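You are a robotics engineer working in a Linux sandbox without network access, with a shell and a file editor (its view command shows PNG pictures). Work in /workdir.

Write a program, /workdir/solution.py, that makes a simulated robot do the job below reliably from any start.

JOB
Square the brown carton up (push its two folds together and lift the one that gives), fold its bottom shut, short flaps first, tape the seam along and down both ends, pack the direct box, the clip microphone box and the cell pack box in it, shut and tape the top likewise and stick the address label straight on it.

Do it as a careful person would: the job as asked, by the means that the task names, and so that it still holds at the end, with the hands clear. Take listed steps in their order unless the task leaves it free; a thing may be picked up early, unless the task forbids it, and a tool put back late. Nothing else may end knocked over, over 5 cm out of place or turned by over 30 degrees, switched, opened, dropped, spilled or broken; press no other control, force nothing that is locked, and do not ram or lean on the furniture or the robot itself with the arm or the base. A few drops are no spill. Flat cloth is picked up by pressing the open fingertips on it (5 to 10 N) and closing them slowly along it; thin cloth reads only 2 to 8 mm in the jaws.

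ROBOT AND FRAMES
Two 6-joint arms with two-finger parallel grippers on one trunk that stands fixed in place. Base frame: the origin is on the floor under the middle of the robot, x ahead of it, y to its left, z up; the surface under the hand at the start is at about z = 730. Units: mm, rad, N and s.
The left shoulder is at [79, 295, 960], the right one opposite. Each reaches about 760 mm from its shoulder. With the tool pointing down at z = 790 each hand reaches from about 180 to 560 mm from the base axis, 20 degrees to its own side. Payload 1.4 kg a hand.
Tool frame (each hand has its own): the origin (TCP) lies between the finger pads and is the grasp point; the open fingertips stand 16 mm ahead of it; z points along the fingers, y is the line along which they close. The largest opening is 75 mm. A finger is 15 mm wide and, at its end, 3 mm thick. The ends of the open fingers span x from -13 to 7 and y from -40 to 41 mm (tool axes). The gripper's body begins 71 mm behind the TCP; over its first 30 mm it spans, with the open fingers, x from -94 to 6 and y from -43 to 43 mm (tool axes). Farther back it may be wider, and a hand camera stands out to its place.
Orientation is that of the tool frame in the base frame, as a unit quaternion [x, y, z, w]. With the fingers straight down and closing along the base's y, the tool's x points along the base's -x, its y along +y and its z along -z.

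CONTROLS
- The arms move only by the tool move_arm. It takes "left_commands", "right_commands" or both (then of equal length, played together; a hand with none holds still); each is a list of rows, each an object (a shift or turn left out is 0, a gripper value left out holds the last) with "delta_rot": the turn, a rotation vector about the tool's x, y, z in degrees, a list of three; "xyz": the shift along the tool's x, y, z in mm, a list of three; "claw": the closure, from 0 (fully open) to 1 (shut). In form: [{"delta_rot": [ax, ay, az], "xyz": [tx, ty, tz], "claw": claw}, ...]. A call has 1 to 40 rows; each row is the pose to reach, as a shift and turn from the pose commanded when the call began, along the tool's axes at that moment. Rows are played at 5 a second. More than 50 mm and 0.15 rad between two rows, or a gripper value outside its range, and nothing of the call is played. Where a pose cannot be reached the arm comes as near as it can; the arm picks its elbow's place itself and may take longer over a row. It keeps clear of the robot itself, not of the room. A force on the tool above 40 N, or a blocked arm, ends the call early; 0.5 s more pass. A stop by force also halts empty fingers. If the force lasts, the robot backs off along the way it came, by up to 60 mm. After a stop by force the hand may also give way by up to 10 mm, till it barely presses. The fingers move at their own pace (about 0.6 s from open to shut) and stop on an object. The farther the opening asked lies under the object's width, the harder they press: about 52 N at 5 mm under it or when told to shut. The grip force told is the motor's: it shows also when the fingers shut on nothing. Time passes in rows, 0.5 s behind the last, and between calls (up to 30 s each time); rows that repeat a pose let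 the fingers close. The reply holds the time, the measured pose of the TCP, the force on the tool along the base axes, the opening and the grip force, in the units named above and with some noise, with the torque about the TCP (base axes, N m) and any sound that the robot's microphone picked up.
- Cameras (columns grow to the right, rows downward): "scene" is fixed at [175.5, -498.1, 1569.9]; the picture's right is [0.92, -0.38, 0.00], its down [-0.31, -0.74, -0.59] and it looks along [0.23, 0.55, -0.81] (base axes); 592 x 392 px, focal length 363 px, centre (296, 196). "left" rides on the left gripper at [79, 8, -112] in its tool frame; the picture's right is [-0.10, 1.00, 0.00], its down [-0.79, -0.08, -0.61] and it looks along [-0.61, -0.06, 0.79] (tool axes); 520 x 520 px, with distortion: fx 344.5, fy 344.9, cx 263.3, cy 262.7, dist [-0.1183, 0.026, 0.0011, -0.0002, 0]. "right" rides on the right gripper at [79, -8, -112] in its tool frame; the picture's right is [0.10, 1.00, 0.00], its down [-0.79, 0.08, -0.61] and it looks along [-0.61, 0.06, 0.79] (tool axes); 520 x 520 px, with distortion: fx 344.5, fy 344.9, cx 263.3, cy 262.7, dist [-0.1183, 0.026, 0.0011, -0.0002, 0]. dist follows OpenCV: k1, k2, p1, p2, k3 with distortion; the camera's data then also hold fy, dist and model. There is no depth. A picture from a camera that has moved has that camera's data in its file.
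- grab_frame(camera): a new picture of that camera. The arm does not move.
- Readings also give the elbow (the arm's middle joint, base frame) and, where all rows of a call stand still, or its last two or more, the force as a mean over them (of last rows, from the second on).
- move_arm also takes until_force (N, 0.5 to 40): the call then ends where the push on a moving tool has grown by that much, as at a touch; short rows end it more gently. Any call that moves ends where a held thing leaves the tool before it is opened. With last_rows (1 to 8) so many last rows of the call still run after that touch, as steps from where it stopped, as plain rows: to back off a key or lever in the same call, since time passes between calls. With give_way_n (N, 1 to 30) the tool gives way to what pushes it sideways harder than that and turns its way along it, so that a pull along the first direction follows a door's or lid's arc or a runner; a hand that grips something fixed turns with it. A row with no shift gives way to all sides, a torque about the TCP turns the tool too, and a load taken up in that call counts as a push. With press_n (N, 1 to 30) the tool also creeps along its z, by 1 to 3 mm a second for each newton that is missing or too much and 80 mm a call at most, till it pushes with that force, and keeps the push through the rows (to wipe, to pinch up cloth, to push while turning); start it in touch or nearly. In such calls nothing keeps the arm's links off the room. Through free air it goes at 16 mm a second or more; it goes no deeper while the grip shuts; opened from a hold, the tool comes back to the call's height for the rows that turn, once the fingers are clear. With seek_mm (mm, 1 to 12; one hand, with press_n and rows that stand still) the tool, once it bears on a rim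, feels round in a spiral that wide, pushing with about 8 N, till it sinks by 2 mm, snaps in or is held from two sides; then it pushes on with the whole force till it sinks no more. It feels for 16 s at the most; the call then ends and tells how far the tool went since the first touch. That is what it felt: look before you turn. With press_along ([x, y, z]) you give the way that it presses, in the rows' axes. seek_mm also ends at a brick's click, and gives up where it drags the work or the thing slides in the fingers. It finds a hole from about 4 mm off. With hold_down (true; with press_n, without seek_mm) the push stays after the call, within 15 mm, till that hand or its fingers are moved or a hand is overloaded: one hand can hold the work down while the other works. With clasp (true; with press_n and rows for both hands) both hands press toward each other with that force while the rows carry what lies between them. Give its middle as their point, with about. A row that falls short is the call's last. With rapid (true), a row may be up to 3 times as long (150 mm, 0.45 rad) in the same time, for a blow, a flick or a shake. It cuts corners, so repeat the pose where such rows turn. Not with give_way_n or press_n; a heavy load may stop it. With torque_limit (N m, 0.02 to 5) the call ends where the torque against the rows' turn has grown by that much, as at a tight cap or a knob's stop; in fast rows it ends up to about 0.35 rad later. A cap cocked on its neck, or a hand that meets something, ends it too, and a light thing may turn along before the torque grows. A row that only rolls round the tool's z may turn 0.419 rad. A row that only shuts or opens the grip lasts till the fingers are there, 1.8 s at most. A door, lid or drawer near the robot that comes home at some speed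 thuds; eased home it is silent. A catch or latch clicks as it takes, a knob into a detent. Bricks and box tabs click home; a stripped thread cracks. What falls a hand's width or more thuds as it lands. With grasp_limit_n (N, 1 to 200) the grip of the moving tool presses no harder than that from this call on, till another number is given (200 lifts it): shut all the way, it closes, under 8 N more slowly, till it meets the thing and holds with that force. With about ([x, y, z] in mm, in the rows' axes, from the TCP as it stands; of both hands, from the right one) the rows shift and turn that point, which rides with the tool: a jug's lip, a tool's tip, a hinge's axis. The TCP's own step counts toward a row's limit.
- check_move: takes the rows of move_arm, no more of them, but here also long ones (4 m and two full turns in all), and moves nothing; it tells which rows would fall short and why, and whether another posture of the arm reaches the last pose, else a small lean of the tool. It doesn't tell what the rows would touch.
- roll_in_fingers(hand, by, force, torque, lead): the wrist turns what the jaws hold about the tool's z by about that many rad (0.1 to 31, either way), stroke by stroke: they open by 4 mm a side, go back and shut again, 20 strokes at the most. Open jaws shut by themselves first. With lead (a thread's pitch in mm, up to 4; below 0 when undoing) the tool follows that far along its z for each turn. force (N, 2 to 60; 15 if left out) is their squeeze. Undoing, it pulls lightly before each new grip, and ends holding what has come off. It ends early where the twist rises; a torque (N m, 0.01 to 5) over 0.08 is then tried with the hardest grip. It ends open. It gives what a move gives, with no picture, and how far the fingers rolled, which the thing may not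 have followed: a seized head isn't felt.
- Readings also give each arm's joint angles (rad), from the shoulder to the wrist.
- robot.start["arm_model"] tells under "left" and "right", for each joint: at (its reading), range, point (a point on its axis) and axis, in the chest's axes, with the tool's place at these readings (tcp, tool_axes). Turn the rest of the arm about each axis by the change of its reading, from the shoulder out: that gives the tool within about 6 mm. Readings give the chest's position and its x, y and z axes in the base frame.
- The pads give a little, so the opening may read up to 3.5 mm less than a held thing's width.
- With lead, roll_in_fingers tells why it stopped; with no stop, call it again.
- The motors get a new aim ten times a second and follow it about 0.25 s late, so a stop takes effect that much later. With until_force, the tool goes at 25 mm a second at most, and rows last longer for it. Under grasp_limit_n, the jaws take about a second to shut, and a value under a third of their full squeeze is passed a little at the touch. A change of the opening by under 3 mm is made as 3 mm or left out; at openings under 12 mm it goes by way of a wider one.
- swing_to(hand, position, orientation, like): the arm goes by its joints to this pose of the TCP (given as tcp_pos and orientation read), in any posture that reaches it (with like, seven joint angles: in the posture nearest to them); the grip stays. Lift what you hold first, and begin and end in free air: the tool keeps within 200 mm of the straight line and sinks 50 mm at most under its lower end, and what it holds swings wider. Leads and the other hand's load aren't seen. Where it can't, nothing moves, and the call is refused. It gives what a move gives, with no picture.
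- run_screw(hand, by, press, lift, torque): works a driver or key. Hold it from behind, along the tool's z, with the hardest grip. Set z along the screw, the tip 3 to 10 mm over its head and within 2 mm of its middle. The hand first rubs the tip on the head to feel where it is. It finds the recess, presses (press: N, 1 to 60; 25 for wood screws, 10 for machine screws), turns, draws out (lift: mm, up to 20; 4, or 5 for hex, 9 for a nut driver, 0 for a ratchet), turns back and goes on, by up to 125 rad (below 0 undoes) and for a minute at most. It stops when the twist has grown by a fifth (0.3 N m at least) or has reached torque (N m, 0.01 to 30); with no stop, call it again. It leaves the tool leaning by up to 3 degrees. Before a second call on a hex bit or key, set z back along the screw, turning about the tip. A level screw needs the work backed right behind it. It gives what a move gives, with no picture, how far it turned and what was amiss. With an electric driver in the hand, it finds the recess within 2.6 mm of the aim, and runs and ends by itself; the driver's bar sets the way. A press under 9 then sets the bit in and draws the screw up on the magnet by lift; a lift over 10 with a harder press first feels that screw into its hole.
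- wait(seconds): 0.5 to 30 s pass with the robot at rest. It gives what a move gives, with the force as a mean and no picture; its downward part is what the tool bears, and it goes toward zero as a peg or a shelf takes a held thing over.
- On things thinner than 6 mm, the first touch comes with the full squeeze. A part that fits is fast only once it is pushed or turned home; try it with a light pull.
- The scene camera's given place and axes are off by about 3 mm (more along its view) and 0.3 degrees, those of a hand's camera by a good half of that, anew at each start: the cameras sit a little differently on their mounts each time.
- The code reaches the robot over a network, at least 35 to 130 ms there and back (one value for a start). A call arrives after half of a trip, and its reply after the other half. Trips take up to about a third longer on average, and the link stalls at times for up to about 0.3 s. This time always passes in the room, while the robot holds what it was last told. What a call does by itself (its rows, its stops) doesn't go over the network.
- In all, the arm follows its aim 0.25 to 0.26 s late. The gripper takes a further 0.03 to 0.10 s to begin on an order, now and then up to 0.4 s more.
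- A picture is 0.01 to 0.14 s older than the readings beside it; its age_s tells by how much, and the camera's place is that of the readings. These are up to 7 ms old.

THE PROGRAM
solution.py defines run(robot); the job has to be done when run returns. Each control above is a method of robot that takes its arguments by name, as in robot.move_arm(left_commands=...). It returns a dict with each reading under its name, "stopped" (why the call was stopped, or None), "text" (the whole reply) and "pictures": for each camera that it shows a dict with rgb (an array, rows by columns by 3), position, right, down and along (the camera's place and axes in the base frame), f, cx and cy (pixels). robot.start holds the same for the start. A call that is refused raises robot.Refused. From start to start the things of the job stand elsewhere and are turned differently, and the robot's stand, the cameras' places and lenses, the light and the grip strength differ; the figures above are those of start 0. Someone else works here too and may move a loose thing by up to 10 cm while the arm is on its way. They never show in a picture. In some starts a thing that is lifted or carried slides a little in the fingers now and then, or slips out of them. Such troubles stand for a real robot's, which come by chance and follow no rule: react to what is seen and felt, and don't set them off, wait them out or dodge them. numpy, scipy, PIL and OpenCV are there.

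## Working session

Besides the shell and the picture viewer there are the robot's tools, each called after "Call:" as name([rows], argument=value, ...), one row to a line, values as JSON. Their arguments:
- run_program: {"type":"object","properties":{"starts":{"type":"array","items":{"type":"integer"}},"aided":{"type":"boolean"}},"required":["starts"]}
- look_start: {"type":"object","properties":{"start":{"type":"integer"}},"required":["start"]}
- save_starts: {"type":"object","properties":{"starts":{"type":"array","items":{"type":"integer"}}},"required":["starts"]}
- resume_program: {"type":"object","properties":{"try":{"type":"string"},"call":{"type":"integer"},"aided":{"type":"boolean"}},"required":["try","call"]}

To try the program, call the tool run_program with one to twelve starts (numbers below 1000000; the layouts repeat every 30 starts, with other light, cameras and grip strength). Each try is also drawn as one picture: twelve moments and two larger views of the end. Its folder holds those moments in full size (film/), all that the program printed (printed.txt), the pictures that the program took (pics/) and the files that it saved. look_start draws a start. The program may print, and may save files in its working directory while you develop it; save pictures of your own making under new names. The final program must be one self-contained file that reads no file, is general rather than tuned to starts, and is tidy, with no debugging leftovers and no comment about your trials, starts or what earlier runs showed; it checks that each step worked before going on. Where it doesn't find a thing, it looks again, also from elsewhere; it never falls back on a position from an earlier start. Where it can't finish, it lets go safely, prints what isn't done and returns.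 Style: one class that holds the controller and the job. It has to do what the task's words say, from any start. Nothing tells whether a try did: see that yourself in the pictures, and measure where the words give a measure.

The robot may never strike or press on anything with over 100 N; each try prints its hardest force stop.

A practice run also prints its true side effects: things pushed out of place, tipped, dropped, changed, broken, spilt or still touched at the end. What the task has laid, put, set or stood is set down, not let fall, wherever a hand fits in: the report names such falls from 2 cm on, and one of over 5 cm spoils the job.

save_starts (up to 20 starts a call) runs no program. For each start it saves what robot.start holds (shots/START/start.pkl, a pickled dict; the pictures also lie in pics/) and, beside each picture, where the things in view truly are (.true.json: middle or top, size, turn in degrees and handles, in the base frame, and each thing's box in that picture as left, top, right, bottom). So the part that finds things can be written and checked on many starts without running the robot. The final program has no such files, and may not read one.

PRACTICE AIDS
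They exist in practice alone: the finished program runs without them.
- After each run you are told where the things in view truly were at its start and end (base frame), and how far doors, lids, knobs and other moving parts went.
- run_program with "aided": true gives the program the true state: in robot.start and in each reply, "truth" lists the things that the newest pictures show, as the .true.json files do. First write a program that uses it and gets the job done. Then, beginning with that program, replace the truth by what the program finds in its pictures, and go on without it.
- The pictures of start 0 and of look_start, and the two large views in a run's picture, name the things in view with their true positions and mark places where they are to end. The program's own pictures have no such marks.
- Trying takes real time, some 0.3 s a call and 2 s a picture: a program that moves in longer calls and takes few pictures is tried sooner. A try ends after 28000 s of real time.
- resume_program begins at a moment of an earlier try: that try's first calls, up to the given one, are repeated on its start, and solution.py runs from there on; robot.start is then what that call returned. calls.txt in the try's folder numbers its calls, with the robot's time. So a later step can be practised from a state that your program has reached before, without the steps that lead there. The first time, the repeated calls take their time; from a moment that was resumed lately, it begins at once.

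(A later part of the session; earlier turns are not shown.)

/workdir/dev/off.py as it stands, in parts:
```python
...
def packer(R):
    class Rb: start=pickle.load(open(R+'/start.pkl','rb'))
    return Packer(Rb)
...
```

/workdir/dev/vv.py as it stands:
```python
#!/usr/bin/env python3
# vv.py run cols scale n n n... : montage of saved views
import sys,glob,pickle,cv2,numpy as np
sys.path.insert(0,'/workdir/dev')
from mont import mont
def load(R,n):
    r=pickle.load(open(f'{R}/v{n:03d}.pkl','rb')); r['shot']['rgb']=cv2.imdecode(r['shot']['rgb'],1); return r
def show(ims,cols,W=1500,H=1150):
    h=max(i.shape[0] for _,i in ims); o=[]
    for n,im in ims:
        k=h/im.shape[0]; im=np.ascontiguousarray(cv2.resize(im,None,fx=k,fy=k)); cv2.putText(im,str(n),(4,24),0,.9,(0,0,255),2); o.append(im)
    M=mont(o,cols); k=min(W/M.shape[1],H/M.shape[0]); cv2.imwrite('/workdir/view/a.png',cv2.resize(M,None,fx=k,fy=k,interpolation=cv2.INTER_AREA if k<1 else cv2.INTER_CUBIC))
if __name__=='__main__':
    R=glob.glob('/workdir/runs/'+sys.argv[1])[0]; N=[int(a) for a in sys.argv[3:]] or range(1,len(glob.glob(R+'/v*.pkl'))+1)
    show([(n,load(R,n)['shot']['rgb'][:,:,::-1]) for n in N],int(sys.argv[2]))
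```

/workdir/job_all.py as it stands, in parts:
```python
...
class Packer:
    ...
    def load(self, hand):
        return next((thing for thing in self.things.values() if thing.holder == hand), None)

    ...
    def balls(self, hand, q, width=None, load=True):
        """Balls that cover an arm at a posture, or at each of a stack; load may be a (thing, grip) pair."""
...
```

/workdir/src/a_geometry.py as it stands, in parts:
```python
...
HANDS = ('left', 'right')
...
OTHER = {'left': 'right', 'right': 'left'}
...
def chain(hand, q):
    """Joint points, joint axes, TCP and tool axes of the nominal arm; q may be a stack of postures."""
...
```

```bash
cd /workdir/dev; export OMP_NUM_THREADS=1 OPENBLAS_NUM_THREADS=1; cat > o9.py <<'E'
from off import *
rows=[r for r in pickle.load(open('/tmp/rows.pkl','rb')) if not r[3] or 'other' in r[3][0]]; P=packer('/workdir/runs/071_start1')
print({h:chain(h,rows[0][4][h])[2].round() for h in HANDS})
G=[]
for r in rows:
    a=P.balls(r[0],r[1],75,None); b=P.balls(OTHER[r[0]],r[4][OTHER[r[0]]],75,None); d=np.linalg.norm(a[:,None,:3]-b[:,:3],axis=-1)-a[:,3:]-b[:,3]; i,j=np.unravel_index(d.argmin(),d.shape); G.append((d.min(),bool(r[3]),r[3][1] if r[3] else 0,i,j))
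G=np.array(G)
for lo,hi in((-50,0),(0,10),(10,20),(20,30),(30,40),(40,50),(50,70),(70,999)):
    s=G[(G[:,0]>=lo)&(G[:,0]<hi)]; print(lo,hi,len(s),s[:,1].sum())
print(G[G[:,1]>0][np.argsort(-G[G[:,1]>0][:,0])][:25].round())
E
python3 o9.py; python3 o1.py '070_start38' 1 3 4 5 17 19
```

```text
{'left': array([293., 160., 983.]), 'right': array([ 365., -149.,  946.])}
-50 0 34 7.0
0 10 29 6.0
10 20 54 6.0
20 30 84 14.0
30 40 91 8.0
40 50 104 6.0
50 70 213 4.0
70 999 5107 0.0
[[59.  1. 45. 36.  3.]
 [57.  1. 16. 18. 33.]
 [55.  1. 31. 19. 23.]
 [50.  1. 23. 14. 23.]
 [50.  1. 25. 10. 22.]
 [48.  1. 28. 19. 46.]
 [43.  1. 13. 10. 33.]
 [43.  1. 11. 10. 23.]
 [42.  1. 63. 18. 22.]
 [42.  1.  9. 19. 33.]
 [40.  1. 27. 19. 46.]
 [39.  1. 23. 12. 23.]
 [37.  1. 37. 19. 24.]
 [36.  1. 24. 19. 46.]
 [36.  1.  8. 48.  3.]
 [33.  1.  5. 10. 46.]
 [33.  1.  5. 10. 34.]
 [30.  1. 24. 19. 46.]
 [30.  1.  9.  9. 33.]
 [28.  1. 24. 19. 46.]
 [28.  1. 12. 19. 22.]
 [28.  1. 22. 19. 34.]
 [27.  1. 10. 11. 36.]
 [26.  1. 19. 17. 48.]
 [26.  1.  5.  9. 33.]]
 38 15s C[-5.4 -4.1]-.2/.95 gu[-7 -2]-1/.8 fe[-8 -8]-75/.4 le ? di[-31 -558]-38/.4 cl[-5 -2]0/1.0 ce[-5 -2]-0/.9 T[295 391]-0/.4
  l dq[-.5 -.3 -.2 -.6 -1.6 2.4] b[.3 -.6 0 ][-3.8 1 -1 ] c[.1 0 -0 ][.9 .1 .8]
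  r dq[-.2 -.3 .4 -.3 -0  1 ] b[-.1 -.8 -0 ][-1.2 -2.5 -1.3] c[-.1 0  0 ][-.1 1.4 .6]
```

View /workdir/view/a.png

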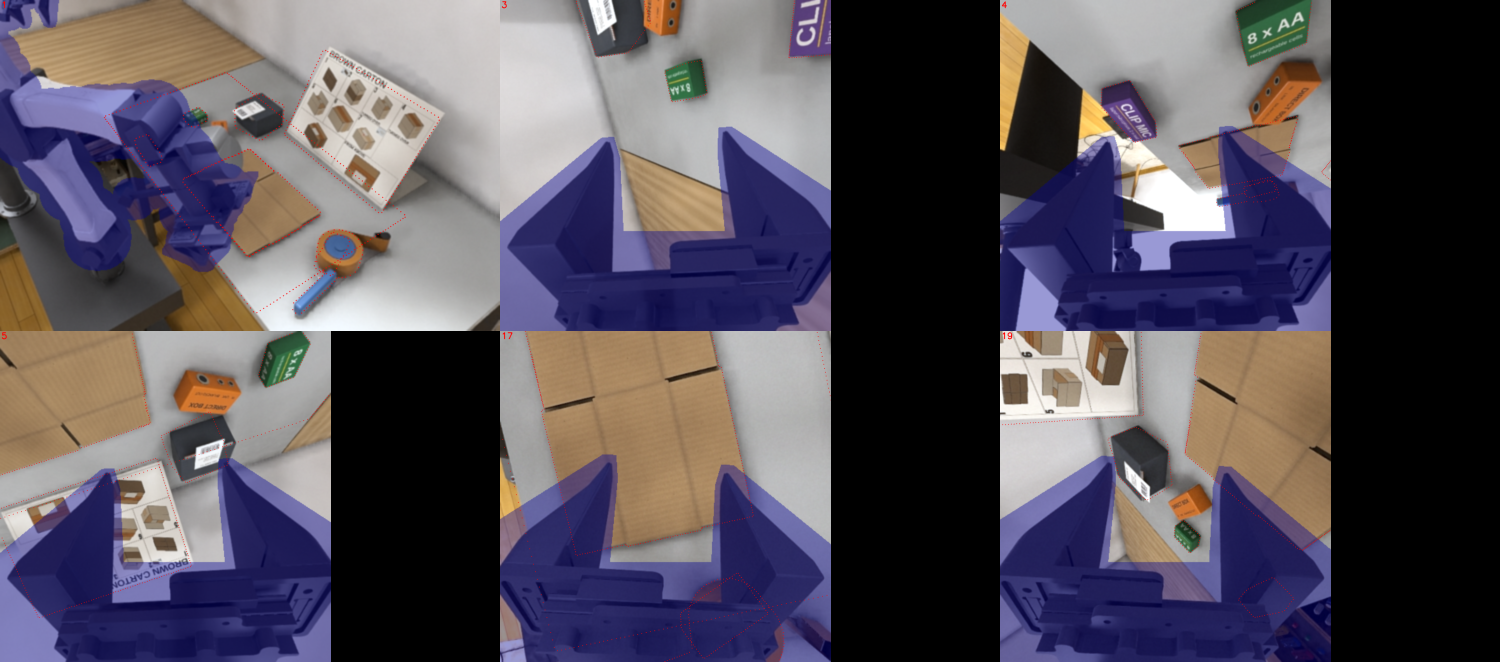

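```bash
cd /workdir && wc -l src/*.py && ls dev runs | head -150
```

```text
   284 src/a_geometry.py
    93 src/a_pictures.py
   129 src/a_poses.py
   325 src/b_motion.py
   362 src/c_vision.py
   161 src/d_stations.py
   285 src/e_handling.py
   287 src/f_carton.py
   104 src/g_tape.py
   111 src/h_pack.py
    58 src/i_work.py
     4 src/z_run.py
  2203 total
dev:
b.py
base.py
cal.pkl
cal.txt
camerr.py
caps.py
dbg.py
dry.py
e1.py
e10.py
e11.py
e12.py
e13.py
e14.py
e15.py
e16.py
e17.py
e18.py
e19.py
e2.py
e20.py
e21.py
e22.py
e23.py
e24.py
e25.py
e26.py
e27.py
e28.py
e29.py
e3.py
e30.py
e31.py
e32.py
e33.py
e34.py
e35.py
e36.py
e37.py
e38.py
e4.py
e5.py
e6.py
e7.py
e8.py
e9.py
ed.py
edges.pkl
fitcal.py
fitmodel.py
fitmodel2.py
fitmodel3.py
gmask.pkl
k1.py
k2.py
k3.py
k4.py
k5.py
k6.py
k7.py
k8.py
k9.py
kin0.py
l.sh
layouts.pkl
m.py
mk.py
mont.py
o1.py
o2.py
o3.py
o4.py
o5.py
o6.py
o7.py
o8.py
o9.py
off.py
ortho.py
plotlay.py
s.sh
stiff.py
summ.py
summ2.py
t1.py
t2.py
t3.py
v.py
vd.py
vv.py

runs:
002_start1
004_start16
005_start16
005_start46
006_start25
006_start28
007_start16
008_start16
009_start16
010_start16
011_start16
012_start16
013_start16
014_start16
015_start16
016_start16
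017_start16
018_start16
019_start16
020_start16
021_start16
022_start16
023_start16
024_start16
025_start16
026_start16
027_start16
028_start16
029_start16
030_start16
031_start16
032_start16
033_start16
034_start16
035_start16
036_start16
037_start16
038_start16
039_start16
040_start16
041_start16
042_start16
043_start16
044_start16
045_start16
046_start16
047_start16
048_start16
049_start16
050_start16
051_start16
052_start16
053_start16
054_start16
055_start16
056_start16
057_start16
```

```bash
cd /workdir && cat src/a_geometry.py src/a_poses.py
```

```text
"""Squares a flat carton up, shuts and tapes its bottom, packs three boxes, shuts, tapes and labels it.

Lengths are in mm, forces in N, joint angles in rad and all other angles in degrees. A pose is a pair of
a position and a rotation matrix in the base frame.
"""
import copy
import itertools
from contextlib import contextmanager
from types import SimpleNamespace

import cv2
import numpy as np
from scipy.sparse.csgraph import dijkstra
from scipy.spatial.transform import Rotation


# ---------------------------------------------------------------------------------------------- geometry

def vec(*values):
    return np.array(values, float)


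def unit(v):
    return v / np.linalg.norm(v)


def sin(degrees):
    return np.sin(np.radians(degrees))


def cos(degrees):
    return np.cos(np.radians(degrees))


def wrap(degrees, period=360):
    return (degrees + period / 2) % period - period / 2


def bearing(v):
    return np.degrees(np.arctan2(v[1], v[0]))


def about(axis, degrees):
    """Rotation matrix about a coordinate axis, or a stack of them."""
    c, s = cos(degrees), sin(degrees)
    i, j = (axis + 1) % 3, (axis + 2) % 3
    R = np.zeros(np.shape(c) + (3, 3))
    R[..., axis, axis] = 1
    R[..., i, i] = R[..., j, j] = c
    R[..., j, i], R[..., i, j] = s, -s
    return R


def rx(degrees):
    return about(0, degrees)


def ry(degrees):
    return about(1, degrees)


def rz(degrees):
    return about(2, degrees)


def turn(rotation_vector):
    return cv2.Rodrigues(np.asarray(rotation_vector, float))[0]


def turn_between(a, b):
    """Rotation vector, along the axes of a, that takes a to b."""
    return Rotation.from_matrix(a.T @ b).as_rotvec()


def compose(a, b):
    return a[0] + a[1] @ b[0], a[1] @ b[1]


def invert(a):
    return -a[1].T @ a[0], a[1].T


def shifted(pose, by):
    return pose[0] + by, pose[1]


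def blend(a, b, share):
    return a[0] + (b[0] - a[0]) * share, a[1] @ turn(turn_between(a[1], b[1]) * share)


def steps_between(a, b, step, angle):
    need = max(np.linalg.norm(a[0] - b[0]) / step, np.linalg.norm(turn_between(a[1], b[1])) / angle)
    return max(1, int(np.ceil(need - 1e-6)))


def tip_at(point, R, spot=(-1.5, 0, 16)):
    """Tool pose that puts a spot of the tool, by default the shut fingertips, at a point."""
    return point - R @ vec(*spot), R


def beads(a, b, radius, count):
    """A row of balls (x, y, z, radius) from a to b."""
    return np.c_[np.linspace(a, b, count), np.full(count, radius)]


# ------------------------------------------------------------------------------------------------ robot

UP = vec(0, 0, 1)
DOWN = np.diag([-1.0, 1.0, -1.0])
TABLE = 730.0
HANDS = ('left', 'right')
SIDE = {'left': 1, 'right': -1}
OTHER = {'left': 'right', 'right': 'left'}
SHOULDER = {hand: vec(60, 300 * SIDE[hand], 960) for hand in HANDS}
WIDEST = 75.0
WRIST = vec(-44, 0, -166.3)
LOWER = vec(-2.58, -1.53, 0.36, -1.535, 0.2, -2.058)
UPPER = vec(3.01, 2.05, 3.05, 1.535, 2.94, 2.058)
STIFFNESS = vec(300, 300, 300, 13, 13.3, 10)
BENDING = vec(0, 1.3, 1.6, 3.7, 3.9, 6) / 1000
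FLEX = 0.35
# Spread of what the readings miss: joint zeros, tilt and shift of the arm's foot, turn and shift of its camera.
ARM_SPREAD = np.r_[0.01, 0.01, 0.015, 0.05, 0.03, 0.03, 0.004, 0.01, 0.001, 14, 4, 4, [0.002] * 3, 1.2, 1.2, 2]
SCENE_SPREAD = np.r_[[0.004] * 3, 2, 2, 3]


def chain(hand, q):
    """Joint points, joint axes, TCP and tool axes of the nominal arm; q may be a stack of postures."""
    s = SIDE[hand]
    a = np.moveaxis(np.degrees(q), -1, 0)
    yaw = rz(-s * a[0])
    upper = yaw @ ry(a[1])
    fore = upper @ ry(a[2] - 90)
    pitched = fore @ ry(a[3] - 90)
    swung = pitched @ rx(s * (a[4] - 90))
    R = swung @ rz(s * a[5]) @ DOWN
    shoulder = SHOULDER[hand] + yaw @ vec(20, 0, 0)
    elbow = shoulder + upper @ vec(0, 0, 264)
    knuckle = elbow + fore @ vec(245, 0, 60)
    wrist = knuckle + pitched @ vec(0, 0, -74)
    points = np.stack([SHOULDER[hand] + 0 * wrist, shoulder, elbow, knuckle, wrist, wrist], -2)
    axes = np.stack([-s * yaw[..., 2]] + [yaw[..., 1]] * 3 + [s * pitched[..., 0], s * swung[..., 2]], -2)
    return points, axes, wrist - R @ WRIST, R


def sag(hand, q):
    """How far the arm's own weight bends it at each joint, beyond what the motors read."""
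    points, axes, p, R = chain(hand, q)
    masses = ((points[..., 2, :], 6, 2), (points[..., 3, :], 7, 3), (points[..., 4, :], 4, 5),
              (p + R @ vec(-5, 0, -72), 9, 6))
    lever = sum((centre[..., None, :] - points) * (weight * (np.arange(6) < joints))[:, None]
                for centre, weight, joints in masses) / 1000
    return BENDING * (axes[..., 1] * lever[..., 0] - axes[..., 0] * lever[..., 1])


def solve_arm(hand, p, R):
    """Joint angles of the nominal arm for a pose or a stack of poses; NaN beyond its reach."""
    s = SIDE[hand]
    x, y, z = np.moveaxis(p + R @ WRIST - SHOULDER[hand], -1, 0)
    yaw = np.arctan2(y, x)
    M = rz(-np.degrees(yaw)) @ R @ DOWN
    swing = np.arcsin(np.clip(-M[..., 1, 2], -1, 1))
    pitch = np.arctan2(M[..., 0, 2], M[..., 2, 2])
    N = rx(-np.degrees(swing)) @ ry(-np.degrees(pitch)) @ M
    out, up = np.hypot(x, y) - 20 + 74 * np.sin(pitch), z + 74 * np.cos(pitch)
    fore = np.hypot(245, 60)
    cosine = (out ** 2 + up ** 2 - 264 ** 2 - fore ** 2) / (2 * 264 * fore)
    bend = np.arccos(np.where(np.abs(cosine) <= 1, cosine, np.nan))
    q2 = np.arctan2(out, up) - np.arctan2(fore * np.sin(bend), 264 + fore * cosine)
    q3 = bend + np.arctan2(60, 245)
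    q4 = wrap(pitch + np.pi - q2 - q3, 2 * np.pi)
    return np.stack([-s * yaw, q2, q3, q4, np.pi / 2 + s * swing, s * np.arctan2(N[..., 1, 0], N[..., 0, 0])], -1)


def slack(q):
    """How far a posture, or each of a stack, is from the nearest joint limit; -1 beyond reach."""
    return np.nan_to_num(np.minimum(q - LOWER, UPPER - q).min(-1), nan=-1.0)


def hand_balls(hand, width):
    """Balls that cover the fingers, the gripper and its camera, in the tool frame."""
    balls = [beads((x, -24, -88), (x, 24, -88), 24, 2) for x in (-72, -44, -16)]
    balls += [beads((-44, 0, -118), WRIST, 42, 3), beads((15, 0, -112), (50, 0, -112), 14, 2),
              [[79, 8 * SIDE[hand], -112, 22]]]
    for side, (along, count) in itertools.product((-1, 1), ((0, 2), (.12, 2), (.27, 3), (.5, 3), (.8, 3))):
        radius = max(3, 1.5 + 17 * along)
        y, z = side * (width / 2 + 1.5 + 17 * along), 13 - 81 * along
        balls.append(beads((6 - radius, y, z), (radius - 10 - 85 * along, y, z), radius, count))
    return np.vstack(balls)


# ----------------------------------------------------------------------------------------------- things

def part(centre, half, R=np.eye(3), sides=4):
    """A block, or with more sides a cylinder about its z."""
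    return SimpleNamespace(centre=vec(*centre), half=vec(*half), R=R, sides=sides)


def corners(piece):
    angles = (np.arange(piece.sides) + 0.5) * 360 / piece.sides
    ring = np.c_[cos(angles), sin(angles)] * (np.sqrt(2) if piece.sides == 4 else 1.01)
    local = np.vstack([np.c_[ring, np.full(piece.sides, z)] for z in (-1, 1)])
    return piece.centre + (local * piece.half) @ piece.R.T


def lattice(piece, spacing, inset=0.0):
    """Points that fill a part evenly."""
    spans = np.maximum(piece.half - inset, 0)
    local = np.array(list(itertools.product(*[np.linspace(-h, h, 1 + int(np.ceil(2 * h / spacing))) for h in spans])))
    if piece.sides > 4:
        local = local[np.linalg.norm(local[:, :2], axis=1) <= spans[0] * 1.05]
    return piece.centre + local @ piece.R.T


def gaps(balls, pieces):
    """Least distance between balls (..., n, 4) and parts, for each leading index."""
    R = np.array([piece.R for piece in pieces])
    centre = np.einsum('ki,kij->kj', [piece.centre for piece in pieces], R)
    local = (balls[..., :3] @ np.concatenate(R, 1)).reshape(balls.shape[:-1] + (-1, 3)) - centre
    beyond = np.abs(local) - np.array([piece.half for piece in pieces])
    outside = np.maximum(beyond, 0)
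    distance = np.sqrt(np.einsum('...i,...i', outside, outside)) + np.minimum(beyond.max(-1), 0)
    return (distance.min(-1) - balls[..., 3]).min(-1)


def ball_gaps(a, b):
    """Least distance between two sets of balls, for each leading index."""
    square = ((a[..., :3] ** 2).sum(-1)[..., None] + (b[..., :3] ** 2).sum(-1)[..., None, :]
              - 2 * a[..., :3] @ np.swapaxes(b[..., :3], -1, -2))
    return (np.sqrt(np.maximum(square, 0)) - a[..., 3:] - b[..., None, :, 3]).min((-1, -2))


BOXES = {'direct box': ('orange', vec(98, 47, 35)),
         'clip microphone box': ('purple', vec(109, 44, 32)),
         'cell pack box': ('green', vec(61, 51, 29))}
ROLLER = vec(141.5, -50.5, 0)
GUN = [part((38, 9, -0.5), (53, 53, 24), sides=20), part((-86.5, -18.5, 0), (17.5, 13, 62.5), ry(90), sides=8)]
GUN_NOSE = [part((95, -35, 0), (58, 27, 28))]
FEEDER = [part((0, 4, -0.5), (59.5, 55, 37))]
FEEDER_LIP = [part((0, -55, 35), (45, 4, 2)), part((0, -70, 30), (31, 16, 12))]
LABEL = [part((0, 0, 0), (28, 45, 0.3))]
LABEL_ON_FEEDER = vec(0, -38, 37.5)
LEAFLET = [part((0, 0, 0), (2, 210, 148), ry(27))]
LEAFLET_STAND = [part((20, 0, -8), (20, 228, 148), ry(27))]
PLATFORM = [part((-135, 0, 426), (300, 440, 426)), part((0, 0, 1200), (80, 70, 500))]
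TABLE_TOP = part((700, 0, TABLE - 200), (900, 1500, 200))

# The carton's own x runs along its seams, y from its front to its back wall and z from its bottom to its top.
# Its shape is the angle between its walls, then the angles of its flaps: two short and two long at each end.
SHEAR, BOTTOM, TOP = 0, 1, 5
ON_ITS_FRONT = np.array([[0.0, 0, 1], [1, 0, 0], [0, 1, 0]])
LYING, INVERTED, LYING_AGAIN, UPRIGHT = range(4)


def carton_parts(shape):
    across = vec(-cos(shape[SHEAR]), sin(shape[SHEAR]), 0)
    along = vec(1, 0, 0)
    walls = [(side * 100 * along, side * np.cross(across, UP), 70, 47) for side in (1, -1)]
    walls += [(side * 70 * across, side * vec(0, 1, 0), 102, 51) for side in (-1, 1)]
    pieces = []
    for index, (middle, out, length, height) in enumerate(walls):
        R = np.array([out, np.cross(UP, out), UP]).T
        pieces.append(part(middle + 2 * out, (2, length, height), R))
        for end, first in ((-1, BOTTOM), (1, TOP)):
            folded = R @ ry(-end * shape[first + index])
            hinge = middle + 2 * out + end * height * UP
            pieces.append(part(hinge + end * 35 * folded[:, 2], (2, length - 3, 35), folded))
    return pieces


def parts_of(thing, hidden=False):
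    """The parts of a thing in the base frame; with hidden, also those that do not bear its colour."""
    pieces = thing.parts if thing.shape is None else carton_parts(thing.shape)
    return [part(thing.p + thing.R @ piece.centre, piece.half, thing.R @ piece.R, piece.sides)
            for piece in pieces + (thing.extra if hidden else [])]


def points_of(thing):
    return np.vstack([corners(piece) for piece in parts_of(thing)])


def new_thing(name, colour, parts, height, shape=None, extra=()):
    return SimpleNamespace(name=name, colour=colour, parts=parts, extra=list(extra), shape=shape,
                           p=vec(0, 0, height), R=np.eye(3), holder=None, grip=None, match=0.0, doubt=np.inf)


# ------------------------------------------------------------------------------------------- tool poses
# c is the carton's middle and Y its heading: x away from the robot, y along the seams to the left.

FOLD_SPOT = {'left': (0, -3, 16), 'right': (0, -30, 16)}
FOLD_LEAN = {'left': -33, 'right': 30}
FOLD_WIDTH = {'left': 0, 'right': 60}
# The height of each fingertip's edge when it sits in a fold, and when the finger rests on the table.
FOLD_HEIGHT = {'left': 2.3, 'right': 9.5}
FOLD_HEEL = {'left': 2.8, 'right': 1.0}
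# How far ahead of its middle and how high the carton is clasped as it lies or stands, and the hands' pitch.
CLASP = {LYING: (0, 848, 10), INVERTED: (-44, 851, 62), LYING_AGAIN: (0, 848, 10), UPRIGHT: (-44, 800, 52)}
CLASP_LEAN = 44
LABEL_ASIDE = -36
STANDING = {INVERTED: TABLE + 121, UPRIGHT: TABLE + 53}
# Tool poses on the gun's handle: the one reaches it as it lies, the other one works with it.
GUN_CARRY = vec(-72, -18.5, -2), DOWN
GUN_WORK = vec(-42, -18.5, -2), rz(180) @ DOWN
# Where each box goes in the carton, how far from its middle it is gripped, and how the hand leans there.
PACKING = {'direct box': ((-7, -3), 22, 0), 'clip microphone box': ((18, -37), 36, -8),
           'cell pack box': ((16, 60), -12, -9)}


def level(point, height):
    return vec(point[0], point[1], height)


def at_fold(hand, c, Y, out, height):
    """A leaning fingertip beside a fold of the flat carton."""
    point = level(c, TABLE + height) + Y @ vec(0, SIDE[hand] * (174 + out), 0)
    return tip_at(point, Y @ rx(FOLD_LEAN[hand]) @ DOWN, FOLD_SPOT[hand])


def in_notch(foot, Y, shear, up=0):
    """The right pad's corner in the notch on top of the wall that stands on foot, and that corner's place."""
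    point = foot + Y @ vec(0, -140 * cos(shear) - 2, 140 * sin(shear) + up)
    return tip_at(point, Y @ rx(np.interp(shear, (100, 130), (30, 12))) @ DOWN, FOLD_SPOT['right']), point


def hinged_at(c, Y, foot, tipped):
    """The middle of the tube when it is tipped about its far lower edge, which is foot ahead of its middle."""
    return c + Y @ (np.eye(3) - ry(tipped)) @ vec(foot, 0, -74)


def at_fork(c, Y, tipped, pitch, depth, low=0):
    """The right fingers around the upper near flap of the tube, whose edge is depth inside and low under them."""
    R = Y @ ry(90 - pitch) @ rz(20) @ ry(90) @ rz(-90)
    return c + Y @ ry(tipped) @ vec(-121, 0, 72) + R @ vec(0, -low, depth - 16), R


def astride(hand, point, Y, pitch, lean, out):
    """An open hand whose lower pad faces an end wall, level with a point of the carton's middle plane."""
    s = SIDE[hand]
    return tip_at(point + Y @ vec(0, s * (104 + out), 0), Y @ ry(-pitch) @ rx(-s * lean) @ DOWN, (-1.5, s * 37.5, 16))


def sideways(hand, lean, pitch):
    """Tool axes of a hand that reaches in from its own side with the camera on top."""
    return ry(-pitch) @ rx(-SIDE[hand] * lean) @ rz(-90 * SIDE[hand]) @ DOWN


def on_short_flap(hand, c, Y, angle, radius=56, out=0):
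    """Tool pose, point of touch and way of the push for shut fingers that fold a short flap in."""
    s = SIDE[hand]
    normal = Y @ vec(0, s * cos(angle), sin(angle))
    point = c + Y @ vec(0, s * (102 - radius * sin(angle)), 47 + radius * cos(angle)) + (2 + out) * normal
    R = Y @ sideways(hand, np.interp(angle, (0, 90, 135, 160), (52, 45, 36, 25)), 10)
    return tip_at(point, R, (np.interp(angle, (35, 60), (-9, 6)), 0, 16)), point, -normal


def inside_short_flap(hand, c, Y, angle, radius=55, out=0):
    """The same for the outer pad of a hand that bends a short flap outward."""
    s = SIDE[hand]
    normal = Y @ vec(0, s * cos(angle), -sin(angle))
    point = c + Y @ vec(0, s * (102 + radius * sin(angle)), 47 + radius * cos(angle)) - (2 + out) * normal
    R = Y @ ry(-10) @ rx(-s * np.interp(angle, (0, 70), (8, 45))) @ DOWN
    return tip_at(point, R, (-1.5, -s * 25, 16)), point, normal


def on_long_flap(hand, c, Y, angle, radius=56, out=0):
    """The same for a long flap: the left hand has the far one, the right hand the near one."""
    s = SIDE[hand]
    normal = Y @ vec(s * cos(angle), 0, sin(angle))
    point = (c + Y @ vec(s * (72 - radius * sin(angle)), 4 * s, 51 + radius * cos(angle))
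             + (2 + out + 5 * cos(angle)) * normal)
    return tip_at(point, Y @ sideways(hand, 52, 8), (6 * sin(angle), 0, 16)), point, -normal


def on_both_flaps(c, Y, angle, up=0):
    """Tool pose, point of touch and opening for the left hand with a finger on each long flap."""
    point = c + Y @ vec(0, 80, 51 + 52 * cos(angle) + 2 * sin(angle) + up)
    return tip_at(point, Y @ sideways('left', 45, 0), (6, 0, 16)), point, 2 * (72 - 52 * sin(angle))


def over_the_gun(c, Y, up):
    """The left fingertips on the shut flaps, reaching over the gun at the carton's left end."""
    return tip_at(c + Y @ vec(10, -45, 54 + up), Y @ rz(-55) @ ry(-45) @ rz(45) @ DOWN)


def gun_at(c, Y, place, raised):
    """Pose of the gun with its roller at a place, counted from the middle of the carton's top."""
    R = Y @ rz(-90) @ rx(90) @ rz(-raised)
    return c + Y @ (place + 54 * UP) - R @ ROLLER, R


def box_grip(thing, yaw, pitch, offset, depth):
    """Tool pose in a box's frame, and the box's width between the pads."""
    half = thing.parts[0].half
    point = rz(yaw) @ vec(-offset, 0, half[2] - depth)
    return tip_at(point, rz(yaw) @ ry(-pitch) @ DOWN), 2 * half[1 if yaw % 180 == 0 else 0]


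def label_axes(pitch, skew, flip):
    """Axes of a tool that pinches a level label which stretches along -y from it."""
    return rx(-pitch) @ DOWN @ ry(skew) @ rz(180 * flip)


def flat_pushes():
    """Pushes on the flat carton's edges: the point, the way of the push, and how the carton moves in thirds."""
    pushes = []
    for way, (across, along) in zip((0, 90, 180, 270), ((121, 171), (171, 121)) * 2):
        for lever, length in itertools.product(np.linspace(46 - along, along - 46, 7), (18, 40, 75, 130)):
            bend = -lever / 111 ** 2 + 1e-9
            angles = bend * length * np.arange(4) / 3
            if abs(angles[-1]) < 0.8:
                track = np.c_[np.sin(angles), 1 - np.cos(angles), 0 * angles] / bend @ rz(way).T
                pushes.append((rz(way) @ vec(-across, lever, 0), way, track, np.degrees(angles)))
    return [np.array(column) for column in zip(*pushes)]
```

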